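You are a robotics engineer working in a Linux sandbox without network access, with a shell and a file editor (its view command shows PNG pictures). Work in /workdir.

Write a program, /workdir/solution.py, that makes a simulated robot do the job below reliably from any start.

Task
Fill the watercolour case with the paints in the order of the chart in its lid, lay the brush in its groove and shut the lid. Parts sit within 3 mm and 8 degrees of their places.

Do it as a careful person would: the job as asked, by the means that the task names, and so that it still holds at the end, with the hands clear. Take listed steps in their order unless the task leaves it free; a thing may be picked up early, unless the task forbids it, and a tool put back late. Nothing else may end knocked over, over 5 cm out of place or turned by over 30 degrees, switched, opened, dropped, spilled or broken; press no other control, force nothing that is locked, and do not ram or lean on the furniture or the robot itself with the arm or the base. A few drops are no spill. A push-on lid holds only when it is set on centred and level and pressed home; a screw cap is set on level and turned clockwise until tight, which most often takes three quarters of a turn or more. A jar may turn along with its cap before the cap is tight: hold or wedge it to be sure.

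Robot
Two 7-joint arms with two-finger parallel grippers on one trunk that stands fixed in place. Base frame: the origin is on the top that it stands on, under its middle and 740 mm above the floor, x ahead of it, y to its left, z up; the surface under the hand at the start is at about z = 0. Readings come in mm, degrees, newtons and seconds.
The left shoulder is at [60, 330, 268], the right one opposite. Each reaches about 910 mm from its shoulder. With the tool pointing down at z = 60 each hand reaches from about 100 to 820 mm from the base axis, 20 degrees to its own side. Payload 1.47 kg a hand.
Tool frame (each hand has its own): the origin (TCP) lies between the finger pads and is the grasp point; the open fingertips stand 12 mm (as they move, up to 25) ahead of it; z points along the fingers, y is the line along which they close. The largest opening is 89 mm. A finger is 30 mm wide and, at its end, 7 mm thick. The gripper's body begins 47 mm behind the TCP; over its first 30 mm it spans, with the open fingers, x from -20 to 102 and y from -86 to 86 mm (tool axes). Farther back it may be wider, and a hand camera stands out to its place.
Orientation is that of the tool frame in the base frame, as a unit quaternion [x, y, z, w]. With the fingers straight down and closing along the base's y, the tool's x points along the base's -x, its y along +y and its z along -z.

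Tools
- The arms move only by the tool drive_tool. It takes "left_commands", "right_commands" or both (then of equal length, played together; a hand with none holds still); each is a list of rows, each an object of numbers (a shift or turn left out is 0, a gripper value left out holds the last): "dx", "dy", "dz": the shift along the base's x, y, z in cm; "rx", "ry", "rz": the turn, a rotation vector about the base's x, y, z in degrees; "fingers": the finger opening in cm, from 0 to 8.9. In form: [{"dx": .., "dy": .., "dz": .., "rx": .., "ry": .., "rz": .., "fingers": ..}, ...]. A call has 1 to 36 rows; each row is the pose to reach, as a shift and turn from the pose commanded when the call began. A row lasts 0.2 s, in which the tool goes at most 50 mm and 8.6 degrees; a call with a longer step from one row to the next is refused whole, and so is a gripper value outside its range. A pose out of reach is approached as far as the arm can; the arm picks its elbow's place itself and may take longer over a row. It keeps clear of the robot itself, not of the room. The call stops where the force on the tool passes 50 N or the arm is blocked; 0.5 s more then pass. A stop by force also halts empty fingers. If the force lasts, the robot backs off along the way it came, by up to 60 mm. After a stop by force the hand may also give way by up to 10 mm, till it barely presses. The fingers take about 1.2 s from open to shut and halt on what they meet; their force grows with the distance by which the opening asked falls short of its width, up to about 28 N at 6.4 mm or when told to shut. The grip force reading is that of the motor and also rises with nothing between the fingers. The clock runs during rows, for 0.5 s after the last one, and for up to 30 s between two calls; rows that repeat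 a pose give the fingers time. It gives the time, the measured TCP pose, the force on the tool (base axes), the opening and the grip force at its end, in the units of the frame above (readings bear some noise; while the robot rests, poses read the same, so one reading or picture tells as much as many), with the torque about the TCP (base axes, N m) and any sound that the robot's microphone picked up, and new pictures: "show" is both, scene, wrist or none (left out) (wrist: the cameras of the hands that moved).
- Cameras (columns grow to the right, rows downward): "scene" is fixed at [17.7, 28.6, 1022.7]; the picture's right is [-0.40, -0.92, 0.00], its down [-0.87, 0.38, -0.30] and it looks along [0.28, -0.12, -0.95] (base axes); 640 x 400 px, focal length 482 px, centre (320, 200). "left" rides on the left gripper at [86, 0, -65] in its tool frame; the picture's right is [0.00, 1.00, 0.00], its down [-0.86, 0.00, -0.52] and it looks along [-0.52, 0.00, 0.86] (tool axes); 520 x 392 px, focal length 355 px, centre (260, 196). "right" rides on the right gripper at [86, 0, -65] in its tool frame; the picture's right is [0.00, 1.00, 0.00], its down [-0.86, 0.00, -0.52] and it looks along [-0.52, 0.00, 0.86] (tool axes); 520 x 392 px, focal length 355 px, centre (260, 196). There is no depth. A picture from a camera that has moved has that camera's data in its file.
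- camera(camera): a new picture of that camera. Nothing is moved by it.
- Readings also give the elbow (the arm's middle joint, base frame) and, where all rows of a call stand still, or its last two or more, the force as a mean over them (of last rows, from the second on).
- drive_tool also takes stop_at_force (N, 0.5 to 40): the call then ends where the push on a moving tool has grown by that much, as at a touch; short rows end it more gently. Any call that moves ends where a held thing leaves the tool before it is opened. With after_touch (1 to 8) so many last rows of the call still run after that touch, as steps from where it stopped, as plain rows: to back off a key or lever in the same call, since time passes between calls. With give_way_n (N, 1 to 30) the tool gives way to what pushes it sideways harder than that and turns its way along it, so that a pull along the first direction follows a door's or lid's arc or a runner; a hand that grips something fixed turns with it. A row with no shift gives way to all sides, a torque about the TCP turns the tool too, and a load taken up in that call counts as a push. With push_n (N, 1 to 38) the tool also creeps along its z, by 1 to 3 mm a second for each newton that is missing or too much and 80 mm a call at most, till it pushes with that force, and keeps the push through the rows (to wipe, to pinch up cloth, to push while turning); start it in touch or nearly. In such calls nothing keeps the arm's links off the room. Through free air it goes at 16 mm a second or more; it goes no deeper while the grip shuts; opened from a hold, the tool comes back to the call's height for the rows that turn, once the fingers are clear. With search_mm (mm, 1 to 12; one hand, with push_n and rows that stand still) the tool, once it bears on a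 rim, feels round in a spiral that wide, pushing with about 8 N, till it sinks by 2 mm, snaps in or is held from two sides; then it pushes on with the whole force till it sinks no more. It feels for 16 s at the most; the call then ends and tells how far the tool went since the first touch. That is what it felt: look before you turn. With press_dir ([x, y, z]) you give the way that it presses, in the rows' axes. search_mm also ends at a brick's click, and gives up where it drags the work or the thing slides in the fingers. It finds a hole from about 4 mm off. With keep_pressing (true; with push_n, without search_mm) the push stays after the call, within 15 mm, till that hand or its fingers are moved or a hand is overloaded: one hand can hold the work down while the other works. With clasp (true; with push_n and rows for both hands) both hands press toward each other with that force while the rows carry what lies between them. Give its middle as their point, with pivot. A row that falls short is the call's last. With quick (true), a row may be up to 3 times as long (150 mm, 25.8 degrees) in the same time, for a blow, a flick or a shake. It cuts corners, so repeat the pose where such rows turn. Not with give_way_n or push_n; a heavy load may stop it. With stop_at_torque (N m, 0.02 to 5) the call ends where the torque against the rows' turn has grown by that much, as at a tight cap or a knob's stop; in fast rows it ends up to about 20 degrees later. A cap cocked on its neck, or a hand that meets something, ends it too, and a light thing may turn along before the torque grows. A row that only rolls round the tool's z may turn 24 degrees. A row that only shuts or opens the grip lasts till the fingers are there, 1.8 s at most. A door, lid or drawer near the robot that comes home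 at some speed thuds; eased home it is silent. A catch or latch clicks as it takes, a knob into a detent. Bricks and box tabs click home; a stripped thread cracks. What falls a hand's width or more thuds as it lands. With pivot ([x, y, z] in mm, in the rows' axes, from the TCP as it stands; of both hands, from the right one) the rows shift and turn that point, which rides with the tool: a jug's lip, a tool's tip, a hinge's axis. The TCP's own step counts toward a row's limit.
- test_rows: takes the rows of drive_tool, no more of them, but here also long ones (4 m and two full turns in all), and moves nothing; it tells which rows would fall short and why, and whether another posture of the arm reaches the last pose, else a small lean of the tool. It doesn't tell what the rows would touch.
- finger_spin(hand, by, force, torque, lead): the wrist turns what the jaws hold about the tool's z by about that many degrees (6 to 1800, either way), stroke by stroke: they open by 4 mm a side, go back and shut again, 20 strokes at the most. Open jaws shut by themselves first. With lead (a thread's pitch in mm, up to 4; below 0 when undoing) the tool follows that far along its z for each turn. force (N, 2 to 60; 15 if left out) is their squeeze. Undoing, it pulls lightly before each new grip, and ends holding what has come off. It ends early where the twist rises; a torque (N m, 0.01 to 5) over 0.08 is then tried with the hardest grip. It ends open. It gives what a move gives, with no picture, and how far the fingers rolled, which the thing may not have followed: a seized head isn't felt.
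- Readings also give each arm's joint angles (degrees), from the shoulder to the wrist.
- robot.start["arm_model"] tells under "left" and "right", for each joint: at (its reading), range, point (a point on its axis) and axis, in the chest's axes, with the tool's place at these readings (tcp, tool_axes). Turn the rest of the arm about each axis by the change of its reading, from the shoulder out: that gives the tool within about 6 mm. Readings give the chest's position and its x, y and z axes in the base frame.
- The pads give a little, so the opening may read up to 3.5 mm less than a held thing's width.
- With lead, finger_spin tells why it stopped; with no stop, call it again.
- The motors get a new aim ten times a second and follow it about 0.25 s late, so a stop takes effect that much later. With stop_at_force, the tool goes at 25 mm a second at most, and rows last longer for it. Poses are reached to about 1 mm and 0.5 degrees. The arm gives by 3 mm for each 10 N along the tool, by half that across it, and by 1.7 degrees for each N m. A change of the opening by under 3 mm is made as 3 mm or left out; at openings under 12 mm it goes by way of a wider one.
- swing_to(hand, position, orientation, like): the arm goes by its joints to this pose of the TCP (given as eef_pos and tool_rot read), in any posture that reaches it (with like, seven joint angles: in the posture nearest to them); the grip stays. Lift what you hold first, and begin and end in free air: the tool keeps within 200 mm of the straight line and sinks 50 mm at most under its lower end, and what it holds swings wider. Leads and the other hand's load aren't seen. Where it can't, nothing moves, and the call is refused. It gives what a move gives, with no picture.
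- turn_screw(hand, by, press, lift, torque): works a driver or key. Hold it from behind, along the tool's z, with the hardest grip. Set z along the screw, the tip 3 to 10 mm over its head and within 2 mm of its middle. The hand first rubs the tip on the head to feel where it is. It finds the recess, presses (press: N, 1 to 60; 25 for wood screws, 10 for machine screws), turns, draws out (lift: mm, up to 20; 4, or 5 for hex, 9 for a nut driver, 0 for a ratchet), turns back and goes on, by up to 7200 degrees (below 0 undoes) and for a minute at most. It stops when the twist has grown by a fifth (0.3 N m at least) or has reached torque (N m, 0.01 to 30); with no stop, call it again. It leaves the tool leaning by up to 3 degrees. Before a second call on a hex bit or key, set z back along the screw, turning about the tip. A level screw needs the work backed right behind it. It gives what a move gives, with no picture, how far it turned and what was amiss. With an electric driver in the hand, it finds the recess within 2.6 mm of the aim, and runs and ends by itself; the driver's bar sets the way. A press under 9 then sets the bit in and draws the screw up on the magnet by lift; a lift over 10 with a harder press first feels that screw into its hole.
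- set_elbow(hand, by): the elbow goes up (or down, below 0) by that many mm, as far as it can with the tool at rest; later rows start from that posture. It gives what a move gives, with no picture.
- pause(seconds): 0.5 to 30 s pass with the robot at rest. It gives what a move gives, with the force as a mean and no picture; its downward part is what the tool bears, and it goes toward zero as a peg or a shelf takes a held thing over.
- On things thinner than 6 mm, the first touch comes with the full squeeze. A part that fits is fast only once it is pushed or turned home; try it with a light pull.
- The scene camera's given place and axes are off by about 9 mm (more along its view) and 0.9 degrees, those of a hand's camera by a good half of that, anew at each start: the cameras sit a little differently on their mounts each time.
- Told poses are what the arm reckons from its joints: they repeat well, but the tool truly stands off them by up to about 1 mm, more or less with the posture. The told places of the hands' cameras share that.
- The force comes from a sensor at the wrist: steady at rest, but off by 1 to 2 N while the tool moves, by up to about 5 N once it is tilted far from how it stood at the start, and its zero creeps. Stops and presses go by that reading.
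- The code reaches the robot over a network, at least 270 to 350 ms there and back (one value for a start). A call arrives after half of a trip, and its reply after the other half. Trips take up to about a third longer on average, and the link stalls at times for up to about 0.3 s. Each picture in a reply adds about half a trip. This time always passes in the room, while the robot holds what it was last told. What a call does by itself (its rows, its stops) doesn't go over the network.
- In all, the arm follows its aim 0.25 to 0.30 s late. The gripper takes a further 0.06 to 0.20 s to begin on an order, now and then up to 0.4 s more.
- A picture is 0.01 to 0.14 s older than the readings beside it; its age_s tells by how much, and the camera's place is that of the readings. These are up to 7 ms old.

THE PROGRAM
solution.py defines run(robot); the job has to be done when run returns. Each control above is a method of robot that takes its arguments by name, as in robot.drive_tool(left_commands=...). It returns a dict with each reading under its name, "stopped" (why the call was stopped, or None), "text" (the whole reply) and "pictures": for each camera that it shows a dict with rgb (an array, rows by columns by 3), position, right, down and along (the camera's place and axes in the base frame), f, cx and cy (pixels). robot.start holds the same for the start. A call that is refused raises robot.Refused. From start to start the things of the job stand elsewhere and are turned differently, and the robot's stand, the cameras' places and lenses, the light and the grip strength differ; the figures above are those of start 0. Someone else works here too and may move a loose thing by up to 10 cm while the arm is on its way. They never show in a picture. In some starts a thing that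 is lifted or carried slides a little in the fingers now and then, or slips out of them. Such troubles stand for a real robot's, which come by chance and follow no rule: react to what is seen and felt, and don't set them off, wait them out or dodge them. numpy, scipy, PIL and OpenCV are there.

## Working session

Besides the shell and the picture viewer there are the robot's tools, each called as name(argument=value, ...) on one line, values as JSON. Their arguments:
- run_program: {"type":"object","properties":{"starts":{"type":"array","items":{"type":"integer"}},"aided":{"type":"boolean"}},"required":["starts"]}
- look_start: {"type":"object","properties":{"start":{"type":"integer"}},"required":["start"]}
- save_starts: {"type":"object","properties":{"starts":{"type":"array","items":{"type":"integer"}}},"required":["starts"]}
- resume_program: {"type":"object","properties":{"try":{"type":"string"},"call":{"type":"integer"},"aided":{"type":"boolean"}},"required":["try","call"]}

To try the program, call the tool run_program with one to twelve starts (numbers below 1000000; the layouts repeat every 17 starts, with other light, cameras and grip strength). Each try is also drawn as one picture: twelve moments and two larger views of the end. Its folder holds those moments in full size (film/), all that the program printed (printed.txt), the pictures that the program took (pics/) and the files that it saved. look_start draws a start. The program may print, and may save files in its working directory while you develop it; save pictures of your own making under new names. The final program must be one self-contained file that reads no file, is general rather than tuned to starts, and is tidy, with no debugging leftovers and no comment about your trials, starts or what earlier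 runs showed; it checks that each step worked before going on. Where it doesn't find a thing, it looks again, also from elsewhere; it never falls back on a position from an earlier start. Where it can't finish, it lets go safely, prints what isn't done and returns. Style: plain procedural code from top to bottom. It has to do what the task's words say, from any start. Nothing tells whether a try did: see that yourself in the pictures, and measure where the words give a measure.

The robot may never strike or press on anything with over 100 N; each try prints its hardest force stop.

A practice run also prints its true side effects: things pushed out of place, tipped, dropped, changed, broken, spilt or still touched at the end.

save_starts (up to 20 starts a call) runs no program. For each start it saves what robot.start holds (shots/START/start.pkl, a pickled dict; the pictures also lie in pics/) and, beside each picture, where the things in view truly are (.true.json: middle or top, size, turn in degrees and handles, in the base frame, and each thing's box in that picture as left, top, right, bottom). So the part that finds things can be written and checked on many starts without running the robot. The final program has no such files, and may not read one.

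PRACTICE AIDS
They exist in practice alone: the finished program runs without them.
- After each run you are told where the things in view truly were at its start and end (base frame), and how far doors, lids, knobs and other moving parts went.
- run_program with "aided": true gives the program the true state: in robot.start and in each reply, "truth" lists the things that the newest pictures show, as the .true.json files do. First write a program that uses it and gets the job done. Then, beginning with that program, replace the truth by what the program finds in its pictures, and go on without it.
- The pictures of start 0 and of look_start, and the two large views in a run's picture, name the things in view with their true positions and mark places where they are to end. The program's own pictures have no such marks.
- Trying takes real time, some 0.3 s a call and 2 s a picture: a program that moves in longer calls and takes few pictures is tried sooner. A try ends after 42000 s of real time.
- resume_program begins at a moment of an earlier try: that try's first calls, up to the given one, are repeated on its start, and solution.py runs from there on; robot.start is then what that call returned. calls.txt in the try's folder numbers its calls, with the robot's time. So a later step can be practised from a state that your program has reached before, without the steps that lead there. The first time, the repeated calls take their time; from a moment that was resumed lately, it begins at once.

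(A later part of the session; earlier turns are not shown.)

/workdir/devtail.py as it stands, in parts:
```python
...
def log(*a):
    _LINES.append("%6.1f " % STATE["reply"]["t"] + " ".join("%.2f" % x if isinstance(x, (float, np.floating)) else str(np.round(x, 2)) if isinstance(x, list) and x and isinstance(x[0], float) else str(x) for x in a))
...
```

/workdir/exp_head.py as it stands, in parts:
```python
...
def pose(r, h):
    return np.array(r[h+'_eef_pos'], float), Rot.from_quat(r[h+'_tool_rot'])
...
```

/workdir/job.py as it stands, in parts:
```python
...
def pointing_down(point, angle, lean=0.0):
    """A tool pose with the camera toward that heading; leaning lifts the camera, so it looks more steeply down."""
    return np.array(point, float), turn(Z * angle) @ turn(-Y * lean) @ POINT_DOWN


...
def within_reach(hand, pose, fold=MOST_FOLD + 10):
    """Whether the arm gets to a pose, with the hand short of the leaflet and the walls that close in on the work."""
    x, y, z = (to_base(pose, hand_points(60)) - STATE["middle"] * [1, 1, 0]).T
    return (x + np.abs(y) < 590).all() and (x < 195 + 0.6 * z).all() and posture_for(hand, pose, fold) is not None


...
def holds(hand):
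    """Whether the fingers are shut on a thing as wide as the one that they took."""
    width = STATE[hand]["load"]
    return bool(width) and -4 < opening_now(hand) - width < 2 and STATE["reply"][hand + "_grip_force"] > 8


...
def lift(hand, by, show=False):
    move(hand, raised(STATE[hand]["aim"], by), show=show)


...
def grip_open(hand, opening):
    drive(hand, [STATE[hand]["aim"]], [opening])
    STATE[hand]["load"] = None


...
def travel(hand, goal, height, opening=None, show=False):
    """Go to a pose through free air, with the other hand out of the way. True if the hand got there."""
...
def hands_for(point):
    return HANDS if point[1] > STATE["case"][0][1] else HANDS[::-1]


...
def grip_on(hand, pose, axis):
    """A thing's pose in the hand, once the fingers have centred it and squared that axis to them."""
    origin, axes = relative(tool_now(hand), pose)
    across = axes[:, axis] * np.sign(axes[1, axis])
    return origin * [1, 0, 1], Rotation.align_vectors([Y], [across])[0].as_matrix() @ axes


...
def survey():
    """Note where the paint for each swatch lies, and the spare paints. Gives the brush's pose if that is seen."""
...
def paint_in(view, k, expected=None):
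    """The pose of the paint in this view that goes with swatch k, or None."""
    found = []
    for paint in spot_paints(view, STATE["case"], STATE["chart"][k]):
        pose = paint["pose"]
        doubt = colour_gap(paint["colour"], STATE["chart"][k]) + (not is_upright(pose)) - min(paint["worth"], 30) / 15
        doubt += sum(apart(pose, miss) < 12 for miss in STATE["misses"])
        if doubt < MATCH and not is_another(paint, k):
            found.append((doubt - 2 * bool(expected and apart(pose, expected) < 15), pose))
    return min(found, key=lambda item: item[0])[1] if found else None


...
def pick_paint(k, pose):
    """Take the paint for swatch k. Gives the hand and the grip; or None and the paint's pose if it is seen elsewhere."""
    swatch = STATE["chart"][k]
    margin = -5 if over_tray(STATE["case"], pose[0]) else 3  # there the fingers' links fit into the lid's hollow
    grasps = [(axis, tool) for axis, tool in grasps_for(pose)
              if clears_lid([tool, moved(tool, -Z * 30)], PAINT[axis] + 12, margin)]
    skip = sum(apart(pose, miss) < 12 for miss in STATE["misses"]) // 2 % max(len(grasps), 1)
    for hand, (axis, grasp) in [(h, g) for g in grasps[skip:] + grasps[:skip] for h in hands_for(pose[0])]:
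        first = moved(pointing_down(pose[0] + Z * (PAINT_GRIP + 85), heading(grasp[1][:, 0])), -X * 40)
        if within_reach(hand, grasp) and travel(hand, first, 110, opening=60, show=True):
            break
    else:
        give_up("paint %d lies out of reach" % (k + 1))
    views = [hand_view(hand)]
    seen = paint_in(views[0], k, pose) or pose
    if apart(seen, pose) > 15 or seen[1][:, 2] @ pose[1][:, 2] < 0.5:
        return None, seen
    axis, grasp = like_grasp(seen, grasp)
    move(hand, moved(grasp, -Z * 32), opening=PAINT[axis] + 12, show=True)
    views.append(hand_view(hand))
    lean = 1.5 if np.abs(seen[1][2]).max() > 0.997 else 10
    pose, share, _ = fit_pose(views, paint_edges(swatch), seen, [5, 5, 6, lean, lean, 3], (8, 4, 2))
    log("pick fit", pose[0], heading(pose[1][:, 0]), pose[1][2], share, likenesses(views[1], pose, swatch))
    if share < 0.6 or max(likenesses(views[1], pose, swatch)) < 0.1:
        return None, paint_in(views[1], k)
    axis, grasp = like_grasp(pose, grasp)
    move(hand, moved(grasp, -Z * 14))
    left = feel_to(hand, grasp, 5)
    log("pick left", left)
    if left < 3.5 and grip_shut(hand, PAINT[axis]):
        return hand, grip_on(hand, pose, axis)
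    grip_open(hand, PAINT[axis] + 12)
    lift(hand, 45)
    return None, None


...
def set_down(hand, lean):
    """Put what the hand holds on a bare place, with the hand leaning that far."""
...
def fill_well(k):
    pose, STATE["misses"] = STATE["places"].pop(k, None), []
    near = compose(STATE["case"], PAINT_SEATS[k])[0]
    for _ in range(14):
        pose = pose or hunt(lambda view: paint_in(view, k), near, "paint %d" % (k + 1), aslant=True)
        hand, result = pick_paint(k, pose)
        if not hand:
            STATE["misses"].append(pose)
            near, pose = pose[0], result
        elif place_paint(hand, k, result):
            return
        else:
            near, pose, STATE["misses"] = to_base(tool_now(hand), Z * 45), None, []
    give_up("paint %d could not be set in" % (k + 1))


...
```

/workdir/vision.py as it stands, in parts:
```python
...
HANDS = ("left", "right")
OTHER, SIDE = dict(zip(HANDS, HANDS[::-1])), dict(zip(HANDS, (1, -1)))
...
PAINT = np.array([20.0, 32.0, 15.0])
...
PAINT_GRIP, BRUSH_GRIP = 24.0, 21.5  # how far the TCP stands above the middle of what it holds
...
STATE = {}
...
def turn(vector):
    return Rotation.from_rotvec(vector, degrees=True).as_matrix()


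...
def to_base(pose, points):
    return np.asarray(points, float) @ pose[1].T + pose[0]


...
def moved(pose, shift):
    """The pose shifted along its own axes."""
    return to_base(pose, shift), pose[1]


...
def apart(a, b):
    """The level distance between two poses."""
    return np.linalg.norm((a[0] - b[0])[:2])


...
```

```bash
cd /workdir && python3 - <<'EOF'
j=open('job.py').read()
def rep(a,b):
    global j
    assert j.count(a)==1,(a,j.count(a))
    j=j.replace(a,b)
rep('''        doubt += sum(apart(pose, miss) < 12 for miss in STATE["misses"])
''','''        doubt += sum(1 if axis is None else 0.5 for miss, axis in STATE["misses"] if apart(pose, miss) < 12)
''')
rep('''    skip = sum(apart(pose, miss) < 12 for miss in STATE["misses"]) // 2 % max(len(grasps), 1)
    for hand, (axis, grasp) in [(h, g) for g in grasps[skip:] + grasps[:skip] for h in hands_for(pose[0])]:
''','''    grasps.sort(key=lambda grasp: sum(axis == grasp[0] for miss, axis in STATE["misses"] if apart(pose, miss) < 12))
    for hand, (axis, grasp) in [(h, g) for g in grasps for h in hands_for(pose[0])]:
''')
rep('''        return None, paint_in(views[1], k)
''','''        STATE["misses"].append((seen, None))
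        return None, paint_in(views[1], k)
''')
rep('''        return hand, grip_on(hand, pose, axis)
    grip_open(hand, PAINT[axis] + 12)
''','''        return hand, grip_on(hand, pose, axis)
    STATE["misses"].append((pose, axis))
    grip_open(hand, PAINT[axis] + 12)
''')
rep('''            STATE["misses"].append(pose)
''','')
open('job.py','w').write(j)
EOF
cat > snip.txt <<'EOF'
brush = survey()
real = place_paint
case = STATE["case"]
def spoil(hand, k, grip):
    globals()["place_paint"] = real
    side = SIDE[hand]
    plan = {0: ((230, 60, 32), 58, 0), 1: ((240, -470, 40), 0, 55), 2: (to_base(case, (8, 0, 32)), 0, 0), 3: (to_base(case, (60, -52, 30)), 0, 0),
            4: (to_base(case, (-40, 11, 36)), 10, 0), 5: ((300, 22, 45), 25, 0), 6: ((200, -250, 26), 58, 0)}[k]
    tool = pointing_down(plan[0], -90 * side if plan[1] > 20 else -90, plan[1])
    tool = moved((tool[0], tool[1] @ turn(X * plan[2])), -Z * PAINT_GRIP)
    if k == 3: tool = (tool[0], turn(Z * 20) @ tool[1])
    if not within_reach(hand, tool): tool = (tool[0], tool[1] @ turn(Z * 180)) if plan[1] < 20 else tool
    log("SPOIL", k, hand, travel(hand, tool, 130))
    grip_open(hand, 60)
    lift(hand, 60, show=True)
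    return False
for k in range(7):
    globals()["place_paint"] = spoil
    try:
        fill_well(k)
    except RuntimeError as e:
        log("FAILED", k, e)
        for hand in HANDS:
            if holds(hand): set_down(hand, 0)
EOF
python3 mkresume.py 021_start12 13 snip.txt
```

```text
resume at call 63
```

resume_program(try="021_start12", call=63, aided=true)

```text
start 12: the program ran to its end; ended at 2566 s after 1032 calls; force stops 0; side effects: none; picture: runs/025_start12/film.png
truly, at the start (base frame, mm): watercolour case middle [298.0, -115.0, 17.0], turned -88.0 degrees; yellow paint block middle [289.0, 182.0, 17.0], turned -84.0 degrees; orange paint block middle [326.0, -314.0, 17.0], turned -102.0 degrees; red paint block middle [383.0, 147.0, 17.0], turned -76.0 degrees; purple paint block middle [391.0, -405.0, 17.0], turned -93.0 degrees; blue paint block middle [379.0, 206.0, 17.0], turned -85.0 degrees; green paint block middle [283.0, 107.0, 17.0], turned -102.0 degrees; brown paint block middle [396.0, -285.0, 17.0], turned -76.0 degrees; travel brush middle [255.0, -344.0, 23.0], turned -91.0 degrees; leaflet middle [607.0, -99.0, 133.0], turned -90.0 degrees; watercolour case lid middle [379.0, -112.0, 68.0], turned to 112.0 degrees (shut 0.0, open 112.0); pink paint block middle [378.0, 87.0, 17.0], turned -93.0 degrees; black craft board middle [333.0, -114.0, 5.0], turned -88.0 degrees; teal paint block middle [400.0, -343.0, 17.0], turned -83.0 degrees; black craft board middle [341.0, -344.0, 11.0], turned -90.0 degrees; black craft board middle [338.0, 147.0, 5.0], turned -90.0 degrees
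truly, at the end (base frame, mm): watercolour case middle [303.0, -109.0, 17.0], turned -88.0 degrees; yellow paint block middle [311.0, -30.0, 27.0], turned -88.0 degrees; orange paint block middle [312.0, -56.0, 27.0], turned -88.0 degrees; red paint block middle [314.0, -113.0, 30.0], turned -87.0 degrees; purple paint block middle [319.0, -371.0, 17.0], turned -90.0 degrees; blue paint block middle [307.0, -89.0, 34.0], turned -41.0 degrees; green paint block middle [313.0, 148.0, 17.0], turned 7.0 degrees; brown paint block middle [317.0, -186.0, 27.0], turned -88.0 degrees; travel brush middle [256.0, -345.0, 23.0], turned -91.0 degrees; watercolour case lid middle [384.0, -105.0, 68.0], turned to 112.0 degrees (shut 0.0, open 112.0); black craft board middle [335.0, -111.0, 5.0], turned -88.0 degrees; black craft board middle [341.0, -344.0, 11.0], turned -90.0 degrees; black craft board middle [338.0, 147.0, 5.0], turned -90.0 degrees; teal paint block middle [400.0, -343.0, 17.0], turned -83.0 degrees; pink paint block middle [378.0, 87.0, 17.0], turned -93.0 degrees; leaflet middle [607.0, -99.0, 133.0], turned -90.0 degrees
truly, parts that move: watercolour case lid turns from 0 (shut) to 112 (open) degrees: 112 at the start, 112 to 112 on the way, 112 at the end
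```

```bash
cd /workdir; grep -v hardest runs/025_start12/log.txt | grep -v "off seat\|swing_to\|brush grip\|case fit\|^ \[\|drive_tool \['[rl][a-z]* q \|pic [0-9]* call [0-9]* \['[a-z]*'\] $" | cut -c1-200 | head -230
```

```text
 136.5    pic 0 call 1 ['left'] [('case', [298.0, -115.0, 17.0], -88.0, 0), ('yellow', [289.0, 182.0, 17.0], -84.0, 0), ('orange', [326.0, -314.0, 17.0], -102.0, 0), ('red', [383.0, 147.0, 17.0], -76.
 139.1 survey [(array([385., 147.,  12.]), array([0.89, 0.23, 0.22], dtype=float32)), (array([289., 182.,  12.]), array([1.1 , 0.91, 0.28], dtype=float32)), (array([380., 207.,  12.]), array([0.29, 0.
 153.3 survey [(array([385., 147.,  12.]), array([0.89, 0.23, 0.22], dtype=float32)), (array([289., 182.,  12.]), array([1.1 , 0.91, 0.28], dtype=float32)), (array([380., 207.,  12.]), array([0.29, 0.
 174.5 survey [(array([385., 147.,  12.]), array([0.89, 0.23, 0.22], dtype=float32)), (array([289., 182.,  12.]), array([1.1 , 0.91, 0.28], dtype=float32)), (array([380., 207.,  12.]), array([0.29, 0.
 192.8 survey [(array([380.,  86.,  12.]), array([1.03, 0.7 , 0.85], dtype=float32)), (array([ 397., -284.,   14.]), array([0.5 , 0.35, 0.25], dtype=float32)), (array([ 392., -405.,   14.]), array([0.
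 198.3 seen 0 [288.42 181.98  16.68] [-0.02 -0.    1.  ] [1.   0.84 0.26] [1.1 3.5 5.  7.7 8.3 6.6 4.4 6.  7.8] 40.47
 200.3 pick fit [288.44 181.8   17.07] 95.80 [-0.03  0.    1.  ] 0.99 [np.float32(0.5208509), np.float32(0.69611335)]
 203.3 pick left 0.55
 205.5 SPOIL 0 left False
 208.7 HUNT paint 1 [288.83 181.18  56.4 ]
 215.2 seen 0 [290.26 182.43  12.54] [0.   0.01 1.  ] [0.79 0.61 0.08] [1.1 2.9 4.9 7.7 8.3 6.7 3.4 6.6 8.1] 42.70
 220.5 seen 0 [288.33 182.08  16.34] [-0.01  0.    1.  ] [0.99 0.83 0.24] [1.  3.6 5.1 7.7 8.4 6.7 4.4 6.2 7.9] 42.18
 222.5 pick fit [288.66 181.87  16.9 ] 95.80 [-0.03 -0.    1.  ] 0.98 [np.float32(0.49354443), np.float32(0.6938377)]
 225.5 pick left 0.60
 227.8    pic 10 call 45 ['left'] [('yellow', [305.0, -37.0, 45.0], -88.0, 2)]
 231.0 grip [-0.29  0.3  24.65] [-0.05 -0.68  0.12] 1.00 76
 234.9 INSERT [-0.13  0.02 -0.02] [-0.3  0.5  1.1]
 236.4    pic 11 call 49 ['left'] [('yellow', [306.0, -37.0, 27.0], -88.0, 0)]
 237.8 sits 0 [1.12]
 248.3 seen 1 [ 326.27 -314.65   17.58] [-0.  0.  1.] [0.78 0.34 0.07] [3.4 0.9 2.4 7.3 8.2 7.1 2.8 6.2 8.2] 60.60
 248.3 seen 1 [ 396.33 -285.13   15.56] [0. 0. 1.] [0.39 0.27 0.18] [4.4 3.4 3.1 4.3 5.6 3.9 0.8 5.5 5.7] 29.40
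 250.1 pick fit [ 326.09 -314.35   16.23] 77.83 [-0.03 -0.    1.  ] 0.99 [np.float32(0.7120284), np.float32(0.7023991)]
 253.1 pick left 0.32
 255.3    ! call 59 drive_tool ['right hand out of reach, approached as far as the arm can: row 7 (row 7: joint 4 at its end (1 is at the shoulder); short by 17.0 mm and 5.0 degrees)', 'right q [  33 
 257.9 SPOIL 1 right False
 259.5    pic 14 call 61 ['right'] [('orange', [338.0, -332.0, 17.0], 10.0, 0)]
 261.0 HUNT paint 2 [ 304.11 -371.08  147.72]
 267.5 seen 1 [ 340.59 -330.01   10.01] [-0.03  0.01  1.  ] [0.88 0.49 0.25] [2.6 1.1 2.4 6.2 7.  6.1 2.6 4.7 7. ] 71.15
 267.5 seen 1 [ 397.38 -284.43   14.08] [-0.  0.  1.] [0.47 0.32 0.22] [3.6 2.9 2.7 4.3 5.5 4.  0.7 4.3 5.5] 34.59
 277.6 seen 1 [ 338.89 -331.76   17.66] [ 0. -0.  1.] [0.88 0.48 0.31] [2.8 1.3 2.  5.8 6.6 5.8 2.7 4.2 6.7] 38.20
 279.5 pick fit [ 338.55 -332.04   16.27] 10.48 [ 0.01 -0.01  1.  ] 1.00 [np.float32(0.7330773), np.float32(0.6821889)]
 282.4 pick left 0.60
 291.5    pic 18 call 78 ['right'] [('orange', [307.0, -62.0, 46.0], -88.0, 1)]
 292.9 grip [ 0.24  0.43 23.69] [ 0.03  0.07 -0.07] 1.00 76
 296.8 INSERT [-0.11 -0.1   0.47] [ 0.2 -0.4  0.3]
 298.6    pic 19 call 82 ['right'] [('orange', [307.0, -62.0, 27.0], -88.0, 0)]
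 300.1 sits 1 [0.72]
 311.7 seen 2 [383.36 146.2   16.22] [-0.02 -0.    1.  ] [0.86 0.32 0.34] [4.2 2.1 1.2 5.7 6.7 6.2 3.2 4.2 6.9] 50.99
 313.6 pick fit [383.52 145.82  17.52] 104.00 [-0.03 -0.    1.  ] 1.00 [np.float32(0.61079144), np.float32(0.79609)]
 316.5 pick left 0.43
 322.6 SPOIL 2 left True
 324.3    pic 22 call 95 ['left'] [('red', [313.0, -114.0, 33.0], -166.0, 91)]
 325.7 HUNT paint 3 [ 298.06 -122.76   95.8 ]
 346.6 seen 2 [305.4  -63.31  29.71] [-0.  0.  1.] [0.86 0.42 0.19] [3.  0.9 2.2 6.6 7.4 6.5 2.6 5.2 7.4] 54.83
 346.6 seen 2 [ 311.27 -113.62   35.46] [-0.98 -0.18  0.08] [0.65 0.12 0.08] [5.2 3.  0.9 6.8 8.2 7.3 3.4 6.6 8.6] 42.97
 351.6 seen 2 [ 311.12 -115.04   29.24] [-1. -0. -0.] [0.7  0.21 0.22] [4.6 2.5 1.  5.7 6.9 6.4 2.8 4.9 7.3] 49.96
 351.6 seen 2 [ 398.6  -290.38   11.51] [ 0.05 -0.    1.  ] [0.53 0.35 0.21] [3.2 2.5 2.5 4.7 5.8 4.4 0.9 4.2 5.8] 30.77
 353.8 pick fit [ 311.97 -114.05   31.55] 25.75 [-1.   -0.05  0.01] 0.51 [np.float32(0.488113), np.float32(0.52412283)]
 353.8 seen 2 [ 310.08 -111.12   34.27] [-1.   -0.    0.03] [0.54 0.12 0.09] [5.2 3.1 1.5 6.1 7.7 6.7 2.8 6.7 8.2] 29.07
 375.8 seen 2 [ 311.43 -116.38   27.23] [-1. -0. -0.] [0.64 0.1  0.08] [5.4 3.2 0.8 6.8 8.2 7.4 3.6 6.8 8.7] 45.82
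 377.8 pick fit [ 312.12 -114.34   32.78] 23.61 [-1.   -0.05  0.01] 0.58 [np.float32(0.5526969), np.float32(0.9140615)]
 377.8 seen 2 [307.21 -62.16  27.03] [ 0. -0.  1.] [0.93 0.37 0.08] [3.6 0.7 2.5 7.8 8.5 7.7 3.5 6.5 8.6] 57.17
 377.8 seen 2 [ 313.43 -114.77   32.04] [-0.97  0.22 -0.01] [0.65 0.08 0.05] [5.7 3.4 1.  7.1 8.6 7.7 3.9 7.2 9. ] 39.18
 395.2 seen 2 [307.68 -60.77  23.44] [-0.01 -0.02  1.  ] [0.75 0.36 0.18] [3.1 1.3 2.  6.2 7.1 6.1 2.1 5.  7.1] 78.29
 395.2 seen 2 [ 312.64 -116.03   33.49] [-0.97 -0.14 -0.22] [0.66 0.2  0.2 ] [4.6 2.5 1.1 5.7 7.  6.3 2.6 5.1 7.3] 41.40
 395.2 seen 2 [378.64  88.24  16.58] [-0.02 -0.01 -1.  ] [0.56 0.33 0.37] [4.  3.  2.3 3.3 4.7 4.1 1.8 2.9 5. ] 13.01
 409.8 seen 2 [ 311.33 -115.06   29.28] [-1. -0. -0.] [0.69 0.21 0.22] [4.6 2.5 1.1 5.7 6.9 6.3 2.8 4.9 7.2] 52.89
 409.8 seen 2 [ 398.58 -290.43   11.61] [0.05 0.   1.  ] [0.54 0.36 0.22] [3.1 2.5 2.5 4.7 5.8 4.4 1.  4.1 5.8] 31.06
 412.1 pick fit [ 311.98 -114.13   31.71] 21.51 [-1.   -0.06  0.01] 0.53 [np.float32(0.5409819), np.float32(0.5856751)]
 412.1 HUNT paint 3 [ 312.64 -116.03   33.49]
 419.2 seen 2 [305.3  -63.39  30.02] [-0.   -0.01  1.  ] [0.74 0.32 0.09] [3.4 1.1 2.3 6.9 7.9 6.8 2.5 5.9 7.9] 48.82
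 419.2 seen 2 [382.03  93.4    6.68] [-0.04 -0.    1.  ] [0.86 0.63 0.78] [4.4 4.1 4.2 3.3 4.8 5.5 4.1 0.9 4.8] 20.99
 435.7 seen 2 [ 307.22 -100.44   35.12] [-0.13  0.16 -0.98] [0.8  0.27 0.28] [4.4 2.2 1.  5.8 6.9 6.4 3.1 4.6 7.2] 35.22
 435.7 seen 2 [306.95 -67.8   35.17] [0.19 0.05 0.98] [0.93 0.6  0.35] [2.2 1.7 2.7 5.8 6.7 5.7 2.9 4.  6.5] 34.86
 445.4 seen 2 [306.44 -61.65  24.87] [-0.   -0.01  1.  ] [0.96 0.4  0.11] [3.4 0.7 2.5 7.7 8.5 7.6 3.5 6.3 8.5] 56.47
 445.4 seen 2 [372.63  60.76  21.72] [-1.   -0.    0.02] [0.69 0.41 0.47] [3.7 2.7 2.1 3.5 4.7 4.3 2.3 2.2 5. ] 8.84
 455.9 seen 2 [378.34  87.31  16.88] [-0.  0.  1.] [0.89 0.51 0.58] [3.7 2.6 2.2 4.1 5.3 5.2 3.1 1.7 5.5] 19.30
 457.9 pick fit [371.58  64.5   23.99] 124.45 [-1.    0.03  0.04] 0.39 [np.float32(-0.032409176), np.float32(0.18873018)]
 457.9 seen 2 [378.18  87.87  16.95] [ 0.01 -0.    1.  ] [0.58 0.35 0.41] [4.  3.1 2.4 3.1 4.4 4.  1.9 2.6 4.7] 27.92
 457.9 seen 2 [377.79 105.82  14.82] [-1.    0.   -0.03] [0.8  0.43 0.48] [3.7 2.4 1.9 4.2 5.2 4.8 2.7 2.4 5.4] 8.55
 471.7 pick fit [376.52 101.58  17.98] 74.58 [-1.    0.01 -0.06] 0.48 [np.float32(0.07636185), np.float32(-0.034590527)]
 471.7 seen 2 [377.34  87.71  16.48] [ 0.04 -0.   -1.  ] [0.55 0.33 0.37] [4.  3.  2.3 3.3 4.6 4.1 1.8 2.9 4.9] 14.41
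 471.7 HUNT paint 3 [377.79 105.82  14.82]
 478.4 seen 2 [379.21  87.    12.53] [-0.    0.01  1.  ] [0.77 0.48 0.57] [3.7 2.8 2.3 3.4 4.5 4.4 2.7 1.5 4.8] 13.86
 484.7 seen 2 [377.63  90.15  12.73] [-0.02  0.    1.  ] [0.96 0.57 0.65] [3.7 2.7 2.6 4.4 5.7 5.7 3.5 1.5 5.8] 22.80
 494.8 seen 2 [304.64 -71.15  32.35] [ 0.14 -0.11 -0.98] [1.08 0.67 0.36] [2.2 1.7 3.1 6.7 7.6 6.6 3.6 4.6 7.3] 17.80
 494.8 seen 2 [312.06 -44.52  37.41] [-0.91  0.1   0.41] [1.06 0.65 0.35] [2.2 1.7 3.1 6.6 7.5 6.5 3.5 4.6 7.3] 16.24
 517.6 seen 2 [566.58  58.54  24.76] [ 0.03  1.   -0.02] [0.86 0.56 0.54] [3.1 2.3 2.2 4.2 5.3 4.8 2.7 1.9 5.3] 3.10
 517.6 FAILED 2 paint 3 lies out of reach
 524.8 seen 3 [ 391.11 -405.6    17.31] [-0.01  0.    1.  ] [0.34 0.18 0.43] [7.1 5.7 4.8 0.9 3.4 4.8 3.9 4.8 4.7] 27.42
 526.7 pick fit [ 391.09 -405.46   16.7 ] 86.88 [-0.01 -0.    1.  ] 1.00 [np.float32(0.3337689), np.float32(0.34098554)]
 529.6 pick left 0.63
 535.5 SPOIL 3 right True
 536.9    pic 46 call 198 ['right'] [('purple', [147.0, -175.0, 8.0], -168.0, 0)]
 538.4 HUNT paint 4 [ 248.73 -177.23   93.9 ]
 556.3 seen 3 [ 147.42 -175.94   13.33] [-0. -0.  1.] [0.84 0.77 1.03] [6.3 6.5 6.8 3.6 4.5 6.5 6.3 3.  4.2] 12.93
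 572.6 seen 3 [ 149.6  -179.84   12.81] [ 0.   -0.01  1.  ] [0.54 0.34 0.78] [6.3 5.7 5.2 1.5 2.9 5.2 4.8 4.  4.6] 32.21
 589.8 seen 3 [ 146.44 -175.71    9.75] [-0.  0.  1.] [0.52 0.42 0.67] [5.4 4.9 4.4 1.5 2.4 4.  3.6 3.2 3.5] 18.74
 591.9 pick fit [ 147.05 -175.28    7.08] 12.46 [-0.    0.01  1.  ] 1.00 [np.float32(0.3476631), np.float32(0.34056488)]
 595.1 pick left 0.36
 615.0    pic 51 call 239 ['right'] [('yellow', [306.0, -37.0, 26.0], -88.0, 0), ('orange', [307.0, -62.0, 26.0], -88.0, 0), ('red', [313.0, -114.0, 33.0], -177.0, 91), ('purple', [310.0, -114.0, 52.0
 616.6    pic 52 call 240 ['right'] [('yellow', [306.0, -37.0, 27.0], -88.0, 0), ('orange', [307.0, -62.0, 27.0], -88.0, 0), ('red', [313.0, -115.0, 33.0], -178.0, 92), ('purple', [315.0, -382.0, 141.
 629.8 HUNT paint 4 [ 314.73 -381.52   71.95]
 629.8    pic 53 call 244 ['right'] [('purple', [313.0, -383.0, 17.0], -149.0, 0)]
 632.1 seen 3 [ 313.2  -383.24   15.17] [-0.01 -0.    1.  ] [0.42 0.31 0.57] [6.  5.2 4.6 1.  2.5 4.3 3.8 3.7 3.8] 19.49
 634.5 seen 3 [ 312.8  -383.61   17.02] [-0. -0.  1.] [0.35 0.19 0.44] [7.  5.6 4.7 0.9 3.3 4.7 3.8 4.6 4.6] 22.85
 636.4 pick fit [ 312.6  -383.09   16.54] 30.92 [-0.01  0.    1.  ] 0.87 [np.float32(0.29556313), np.float32(0.3308136)]
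 639.3 pick left 0.39
 641.3    pic 56 call 250 ['right'] [('yellow', [306.0, -37.0, 26.0], -88.0, 0), ('orange', [307.0, -62.0, 26.0], -88.0, 0), ('red', [313.0, -114.0, 34.0], -152.0, 90), ('purple', [311.0, -112.0, 52.0
 644.9    pic 57 call 251 ['right'] [('yellow', [306.0, -37.0, 27.0], -88.0, 0), ('orange', [307.0, -62.0, 27.0], -88.0, 0), ('red', [312.0, -115.0, 32.0], -171.0, 91), ('purple', [314.0, -384.0, 140.
 658.1 HUNT paint 4 [ 314.41 -383.1    72.7 ]
 658.1    pic 58 call 255 ['right'] [('purple', [312.0, -384.0, 17.0], -150.0, 0)]
 660.4 seen 3 [ 312.13 -384.6    15.55] [-0.01 -0.    1.  ] [0.39 0.29 0.53] [6.2 5.3 4.6 1.  2.6 4.2 3.7 3.8 3.8] 19.02
 662.7 seen 3 [ 311.63 -384.36   16.99] [-0. -0.  1.] [0.39 0.22 0.5 ] [6.6 5.4 4.7 0.7 3.1 4.7 3.9 4.  4.5] 22.46
 664.6 pick fit [ 311.63 -384.29   16.82] 30.11 [-0.01 -0.    1.  ] 0.89 [np.float32(0.3029396), np.float32(0.2898367)]
 667.5 pick left 0.37
 669.7    pic 61 call 261 ['right'] [('yellow', [306.0, -37.0, 26.0], -88.0, 0), ('orange', [307.0, -62.0, 26.0], -88.0, 0), ('red', [312.0, -113.0, 34.0], -148.0, 90), ('purple', [311.0, -113.0, 52.0
 673.2    pic 62 call 262 ['right'] [('yellow', [306.0, -37.0, 27.0], -88.0, 0), ('orange', [307.0, -62.0, 27.0], -88.0, 0), ('red', [311.0, -115.0, 32.0], -175.0, 91), ('purple', [314.0, -384.0, 141.
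 686.6 HUNT paint 4 [ 315.19 -383.06   72.86]
 687.8    pic 63 call 267 ['right'] [('purple', [313.0, -384.0, 17.0], -150.0, 0), ('brush', [255.0, -345.0, 23.0], -91.0, 15)]
 690.1 seen 3 [ 312.9  -384.56   15.82] [-0.01 -0.    1.  ] [0.38 0.28 0.51] [6.2 5.3 4.6 1.  2.6 4.2 3.7 3.8 3.9] 19.41
 692.4 seen 3 [ 312.12 -384.87   17.24] [-0.01  0.    1.  ] [0.4  0.22 0.49] [6.5 5.3 4.6 0.9 3.3 4.7 3.8 4.  4.6] 24.52
 694.4 pick fit [ 311.94 -384.37   16.78] 30.43 [-0.01  0.    1.  ] 0.90 [np.float32(0.302364), np.float32(0.33545217)]
 697.3 pick left 0.35
 699.4    pic 66 call 273 ['right'] [('yellow', [306.0, -37.0, 26.0], -88.0, 0), ('orange', [307.0, -62.0, 26.0], -88.0, 0), ('red', [311.0, -113.0, 34.0], -151.0, 90), ('purple', [311.0, -112.0, 52.0
 702.9    pic 67 call 274 ['right'] [('yellow', [306.0, -36.0, 27.0], -88.0, 0), ('orange', [307.0, -62.0, 27.0], -88.0, 0), ('red', [311.0, -116.0, 32.0], -175.0, 91), ('purple', [314.0, -384.0, 140.
 716.2 HUNT paint 4 [ 314.2  -382.88   72.18]
 716.2    pic 68 call 278 ['right'] [('purple', [312.0, -384.0, 17.0], -150.0, 0), ('brush', [256.0, -345.0, 23.0], -91.0, 15)]
 718.5 seen 3 [ 312.54 -384.43   15.49] [-0.01  0.    1.  ] [0.41 0.3  0.56] [6.1 5.2 4.6 1.  2.5 4.3 3.8 3.7 3.8] 19.31
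 720.8 seen 3 [ 311.59 -384.34   16.94] [-0.  0.  1.] [0.35 0.2  0.44] [6.9 5.5 4.6 1.  3.3 4.7 3.8 4.5 4.6] 21.64
 722.7 pick fit [ 311.53 -384.28   16.96] 30.38 [-0.01  0.    1.  ] 0.90 [np.float32(0.30224988), np.float32(0.2894754)]
 725.6 pick left 0.49
 727.9    pic 71 call 284 ['right'] [('yellow', [306.0, -36.0, 26.0], -88.0, 0), ('orange', [307.0, -62.0, 26.0], -88.0, 0), ('red', [311.0, -113.0, 34.0], -158.0, 90), ('purple', [311.0, -112.0, 52.0
 731.4    pic 72 call 285 ['right'] [('yellow', [306.0, -36.0, 27.0], -88.0, 0), ('orange', [307.0, -62.0, 27.0], -88.0, 0), ('red', [310.0, -114.0, 32.0], -173.0, 90), ('purple', [314.0, -384.0, 139.
 744.6 HUNT paint 4 [ 314.71 -383.5    73.  ]
 744.6    pic 73 call 289 ['right'] [('purple', [312.0, -385.0, 17.0], -150.0, 0)]
 746.9 seen 3 [ 312.95 -385.     14.88] [-0. -0.  1.] [0.43 0.31 0.59] [6.  5.3 4.7 1.  2.5 4.4 3.9 3.7 3.9] 19.02
 749.2 seen 3 [ 311.69 -385.02   17.17] [-0. -0.  1.] [0.32 0.17 0.41] [7.3 5.8 4.8 1.1 3.4 4.8 3.9 5.1 4.7] 22.41
 751.1 pick fit [ 311.78 -384.71   16.29] 30.24 [-0.  0.  1.] 1.00 [np.float32(0.30237576), np.float32(0.29266107)]
 754.1 pick left 0.89
 756.3    pic 76 call 295 ['right'] [('yellow', [306.0, -36.0, 26.0], -88.0, 0), ('orange', [307.0, -62.0, 26.0], -88.0, 0), ('red', [310.0, -112.0, 34.0], -168.0, 90), ('purple', [311.0, -113.0, 52.0
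 759.8    pic 77 call 296 ['right'] [('yellow', [306.0, -36.0, 27.0], -88.0, 0), ('orange', [307.0, -62.0, 27.0], -88.0, 0), ('red', [310.0, -115.0, 32.0], -174.0, 90), ('purple', [314.0, -384.0, 142.
 773.0 HUNT paint 4 [ 314.61 -383.9    72.2 ]
 773.0    pic 78 call 300 ['right'] [('purple', [312.0, -385.0, 17.0], -150.0, 0)]
 775.3 seen 3 [ 312.79 -384.94   15.09] [-0.01  0.    1.  ] [0.44 0.32 0.61] [6.  5.2 4.7 1.  2.5 4.4 3.9 3.7 3.9] 19.29
 777.6 seen 3 [ 311.39 -385.19   16.87] [-0.  0.  1.] [0.35 0.2  0.44] [6.8 5.5 4.6 1.  3.3 4.6 3.8 4.5 4.5] 20.82
 779.5 pick fit [ 311.3  -385.25   17.32] 30.31 [-0.01  0.    1.  ] 1.00 [np.float32(0.30101246), np.float32(0.26076955)]
 782.4 pick left 0.42
 784.4    pic 81 call 306 ['right'] [('yellow', [306.0, -36.0, 26.0], -88.0, 0), ('orange', [307.0, -62.0, 26.0], -88.0, 0), ('red', [310.0, -113.0, 34.0], -161.0, 90), ('purple', [311.0, -111.0, 52.0
 788.1    pic 82 call 307 ['right'] [('yellow', [306.0, -36.0, 27.0], -88.0, 0), ('orange', [307.0, -62.0, 27.0], -88.0, 0), ('red', [310.0, -117.0, 32.0], -175.0, 90), ('purple', [314.0, -384.0, 139.
 801.3 HUNT paint 4 [ 314.22 -383.87   72.78]
 801.3    pic 83 call 311 ['right'] [('purple', [312.0, -385.0, 17.0], -150.0, 0)]
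 803.6 seen 3 [ 312.51 -385.47   16.08] [-0.01  0.    1.  ] [0.4  0.28 0.54] [6.2 5.3 4.6 0.9 2.6 4.3 3.8 3.8 3.9] 18.99
 805.9 seen 3 [ 311.65 -385.23   17.29] [-0.  0.  1.] [0.38 0.2  0.48] [6.8 5.5 4.7 0.7 3.2 4.8 4.  4.2 4.6] 21.82
 807.8 pick fit [ 311.88 -385.23   16.59] 30.34 [-0.  0.  1.] 0.98 [np.float32(0.29392782), np.float32(0.29585803)]
 810.7 pick left 0.58
 813.0    pic 86 call 317 ['right'] [('yellow', [306.0, -36.0, 26.0], -88.0, 0), ('orange', [307.0, -62.0, 26.0], -88.0, 0), ('red', [311.0, -115.0, 34.0], -162.0, 90), ('purple', [311.0, -112.0, 52.0
 816.7    pic 87 call 318 ['right'] [('yellow', [306.0, -36.0, 27.0], -88.0, 0), ('orange', [307.0, -62.0, 27.0], -88.0, 0), ('red', [310.0, -117.0, 32.0], -177.0, 90), ('purple', [314.0, -384.0, 141.
 829.9 HUNT paint 4 [ 314.67 -383.39   72.01]
 831.2    pic 88 call 323 ['right'] [('purple', [313.0, -384.0, 17.0], -150.0, 0)]
 833.5 seen 3 [ 312.99 -384.59   15.61] [-0.01 -0.    1.  ] [0.41 0.29 0.56] [6.2 5.3 4.7 1.  2.5 4.4 3.9 3.8 3.9] 19.47
 835.8 seen 3 [ 312.43 -384.72   16.88] [-0.  0.  1.] [0.35 0.2  0.42] [6.8 5.5 4.5 1.1 3.4 4.6 3.6 4.6 4.6] 23.25
 837.7 pick fit [ 312.33 -384.46   16.6 ] 30.65 [-0.01  0.01  1.  ] 1.00 [np.float32(0.29578772), np.float32(0.2898651)]
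 840.6 pick left 0.45
 842.8    pic 91 call 329 ['right'] [('yellow', [306.0, -36.0, 26.0], -88.0, 0), ('orange', [307.0, -62.0, 26.0], -88.0, 0), ('red', [311.0, -115.0, 34.0], -167.0, 90), ('purple', [310.0, -112.0, 52.0
 846.3    pic 92 call 330 ['right'] [('yellow', [306.0, -36.0, 27.0], -88.0, 0), ('orange', [307.0, -62.0, 27.0], -88.0, 0), ('red', [309.0, -116.0, 29.0], -38.0, 90), ('purple', [314.0, -384.0, 140.0
 859.6 HUNT paint 4 [ 314.66 -382.78   73.11]
 859.6    pic 93 call 334 ['right'] [('purple', [313.0, -385.0, 17.0], -150.0, 0)]
 861.9 seen 3 [ 312.7  -384.97   15.95] [-0.01 -0.    1.  ] [0.4  0.29 0.55] [6.2 5.3 4.7 1.  2.5 4.3 3.8 3.8 3.8] 19.12
 864.2 seen 3 [ 312.15 -385.21   17.11] [-0. -0.  1.] [0.33 0.18 0.41] [7.1 5.6 4.6 1.2 3.4 4.6 3.7 4.9 4.6] 22.54
 866.1 pick fit [ 312.01 -384.63   16.36] 30.36 [-0.01  0.01  1.  ] 0.89 [np.float32(0.30178246), np.float32(0.3078137)]
 869.1 pick left 0.94
 871.3    pic 96 call 340 ['right'] [('red', [309.0, -116.0, 29.0], -140.0, 90), ('purple', [309.0, -114.0, 47.0], -87.0, 0)]
 874.8 grip [ 0.39  0.43 22.94] [ 0.01  0.46 -0.01] 1.00 76
 877.5 INSERT [-2.18  2.07 19.97] [ 0.2 -0.2  1.5]
 877.5    pic 97 call 343 ['right'] [('case', [298.0, -114.0, 17.0], -88.0, 0), ('red', [310.0, -115.0, 29.0], 60.0, 91), ('purple', [308.0, -115.0, 47.0], -88.0, 1)]
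 879.2 grip [ 0.35  0.42 22.59] [-0.03  0.8   0.09] 1.00 76
 881.8 INSERT [ 0.38  0.54 20.29] [ 0.2 -0.2  0.7]
 881.8    pic 98 call 346 ['right'] [('red', [310.0, -114.0, 29.0], 85.0, 90), ('purple', [308.0, -115.0, 46.0], -88.0, 1)]
 883.3 grip [ 0.35  0.42 22.59] [-0.06  2.01  0.17] 1.00 76
 885.9 INSERT [-0.79  1.27 19.65] [-1.  -0.8  2.7]
 885.9    ! call 349 drive_tool ['the right tool went since the first touch: [0.6, 1.8, -0.1]']
 903.0 SEARCH [-2.56  2.04 19.65] [-0.9 -1.   4.2]
 903.0    pic 99 call 350 ['right'] [('case', [299.0, -114.0, 17.0], -88.0, 0), ('yellow', [307.0, -36.0, 27.0], -88.0, 0), ('orange', [307.0, -61.0, 27.0], -88.0, 0), ('red', [310.0, -113.0, 29.0], 8
 904.6 grip [ 0.41  0.43 22.05] [-0.05  2.31  0.15] 1.00 76
 907.4 INSERT [-2.36  2.42 19.6 ] [ 0.2 -0.3  1.6]
 907.4    ! call 353 drive_tool ['the right tool went since the first touch: [1.1, 1.5, -0.1]']
 924.9 SEARCH [-3.87  2.38 19.7 ] [-1.1 -0.4  3.4]
 924.9    pic 100 call 354 ['right'] [('orange', [308.0, -61.0, 27.0], -88.0, 0), ('red', [310.0, -112.0, 29.0], 90.0, 91), ('purple', [310.0, -114.0, 47.0], -87.0, 2)]
 926.5 grip [ 0.44  0.43 21.55] [-0.07  2.82  0.18] 1.00 76
 929.3 INSERT [-0.95  2.74 19.7 ] [-0.5  0.2  1. ]
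 929.3    ! call 357 drive_tool ['the right tool went since the first touch: [0.7, 1.7, -0.1]']
 946.8 SEARCH [-2.04  2.98 19.8 ] [-1.1 -1.   4.2]
 946.8    pic 101 call 358 ['right'] [('red', [310.0, -111.0, 29.0], 67.0, 90), ('purple', [311.0, -113.0, 47.0], -87.0, 1)]
 948.4 grip [ 0.51  0.4  21.18] [-0.1   3.39  0.28] 1.00 76
 951.0 INSERT [-1.46  2.42 19.9 ] [ 0.1 -0.6  1.3]
 951.0    ! call 361 drive_tool ['the right tool went since the first touch: [1.0, 1.6, -0.1]']
 968.5 SEARCH [-2.23  3.35 20.1 ] [-1.4  0.4  3.7]
 968.5    pic 102 call 362 ['right'] [('red', [311.0, -111.0, 29.0], 32.0, 90), ('purple', [311.0, -114.0, 46.0], -86.0, 1)]
 970.1 grip [ 0.54  0.38 20.96] [-0.15  3.14  0.39] 1.00 76
 972.7 INSERT [-2.35  3.89 20.19] [-0.7 -1.   2.3]
 972.7    ! call 365 drive_tool ['the right tool went since the first touch: [0.4, 1.8, -0.1]']
 989.8 SEARCH [-3.93  4.45 20.09] [-1.  -0.9  3.3]
 989.8    pic 103 call 366 ['right'] [('red', [311.0, -110.0, 29.0], -53.0, 90), ('purple', [318.0, -381.0, 148.0], -149.0, 16), ('lid', [381.0, -111.0, 68.0], 112.0, None)]
 993.9 SET DOWN [ 334. -480.    9.] -3.14
1004.8 HUNT paint 4 [ 334.25 -480.02   58.57]
1011.0    pic 104 call 375 ['right'] [('purple', [335.0, -480.0, 8.0], -89.0, 0)]
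1012.5 seen 3 [ 333.02 -480.86   12.95] [0.   0.01 1.  ] [0.43 0.29 0.58] [6.2 5.3 4.7 0.9 2.6 4.5 3.9 3.8 4. ] 25.75
1017.4 seen 3 [ 334.77 -481.1     9.27] [0. 0. 1.] [0.33 0.18 0.39] [7.1 5.6 4.5 1.3 3.6 4.6 3.6 5.1 4.7] 24.39
1019.3 pick fit [ 334.52 -480.53    7.19] 90.63 [ 0.01 -0.    1.  ] 1.00 [np.float32(0.32049352), np.float32(0.32963002)]
1022.2 pick left 0.70
1027.2    pic 107 call 383 ['right'] [('red', [311.0, -111.0, 29.0], 164.0, 90), ('purple', [310.0, -113.0, 47.0], -88.0, 0)]
1029.7 grip [-0.07  0.44 23.43] [ 0.03  0.03 -0.06] 1.00 76
1032.5 INSERT [-1.86  1.69 19.56] [ 0.  -0.5 -0.4]
1032.5    pic 108 call 386 ['right'] [('case', [300.0, -114.0, 17.0], -88.0, 0), ('yellow', [308.0, -35.0, 27.0], -88.0, 0), ('red', [311.0, -110.0, 29.0], -10.0, 90), ('purple', [309.0, -114.0, 47.0]
1034.1 grip [ 0.09  0.44 22.39] [-0.06  0.13  0.17] 1.00 76
1036.7 INSERT [-1.    2.25 19.91] [-1.  -0.7  2.4]
1036.7    pic 109 call 389 ['right'] [('orange', [309.0, -61.0, 27.0], -88.0, 0), ('red', [311.0, -110.0, 29.0], 66.0, 90), ('purple', [309.0, -113.0, 47.0], -88.0, 1)]
1038.4 grip [ 0.12  0.43 22.28] [-0.06  0.59  0.17] 1.00 76
1041.0 INSERT [-0.75  1.92 19.92] [-0.6 -0.7  2.1]
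1041.0    ! call 392 drive_tool ['the right tool went since the first touch: [-1.9, 1.1, -0.1]', 'right q [ -1 -12  44 157  16  32 118]']
1058.5 SEARCH [-1.36 -0.76 19.82] [ 0.1 -0.3  2.5]
1058.5    pic 110 call 393 ['right'] [('case', [300.0, -113.0, 17.0], -88.0, 0), ('red', [311.0, -110.0, 29.0], 54.0, 90), ('purple', [311.0, -112.0, 46.0], -87.0, 1)]
1060.3 grip [ 0.13  0.43 21.85] [-0.09  0.4   0.22] 1.00 76
1063.6 INSERT [-2.32  1.75 15.67] [ 0.4 -0.3  0.4]
1063.6    ! call 396 drive_tool ['the right tool went since the first touch: [-1.3, 0.9, -0.1]', 'right q [ -1 -10  45 156  13  31 120]']
1081.1 SEARCH [-2.68  0.26 15.27] [ 0.6 -0.6  2.8]
1081.1    pic 111 call 397 ['right'] [('orange', [309.0, -60.0, 27.0], -88.0, 0), ('red', [312.0, -110.0, 29.0], -8.0, 90), ('purple', [311.0, -114.0, 50.0], -86.0, 0), ('lid', [382.0, -110.0, 68.0], 
1082.8 grip [ 0.81  0.46 23.34] [-0.07  3.37  0.21] 0.21 16
1082.8 grip [-5.91 -0.58 25.95] [-0.05  6.7   0.17] 0.97 74
1082.8    pic 112 call 398 ['right'] [('purple', [310.0, -121.0, 54.0], -87.0, 6)]
1086.6 grip [-5.61 -0.58 25.47] [-0.03  5.99  0.11] 0.92 70
1089.1 INSERT [-0.02  0.92 11.86] [-0.7 -1.2  0.5]
1089.1    ! call 401 drive_tool ['the right tool went since the first touch: [0.7, -2.8, -0.4]']
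1106.6 SEARCH [ 2.59  1.11 11.66] [ 0.5 -1.3  2.3]
1106.6    pic 113 call 402 ['right'] [('case', [301.0, -113.0, 17.0], -88.0, 0), ('yellow', [309.0, -34.0, 27.0], -88.0, 0), ('red', [311.0, -109.0, 29.0], -65.0, 90), ('purple', [310.0, -120.0, 52.0]
1108.2 grip [-5.13 -0.53 24.87] [0.01 5.91 0.04] 0.92 70
1110.9 INSERT [-0.79  0.85 12.71] [ 0.3 -1.3  0.9]
1110.9    ! call 405 drive_tool ['the right tool went since the first touch: [-1.9, -1.4, -0.1]']
1128.4 SEARCH [ 0.61 -1.71 12.61] [-1.3 -0.7  3. ]
```

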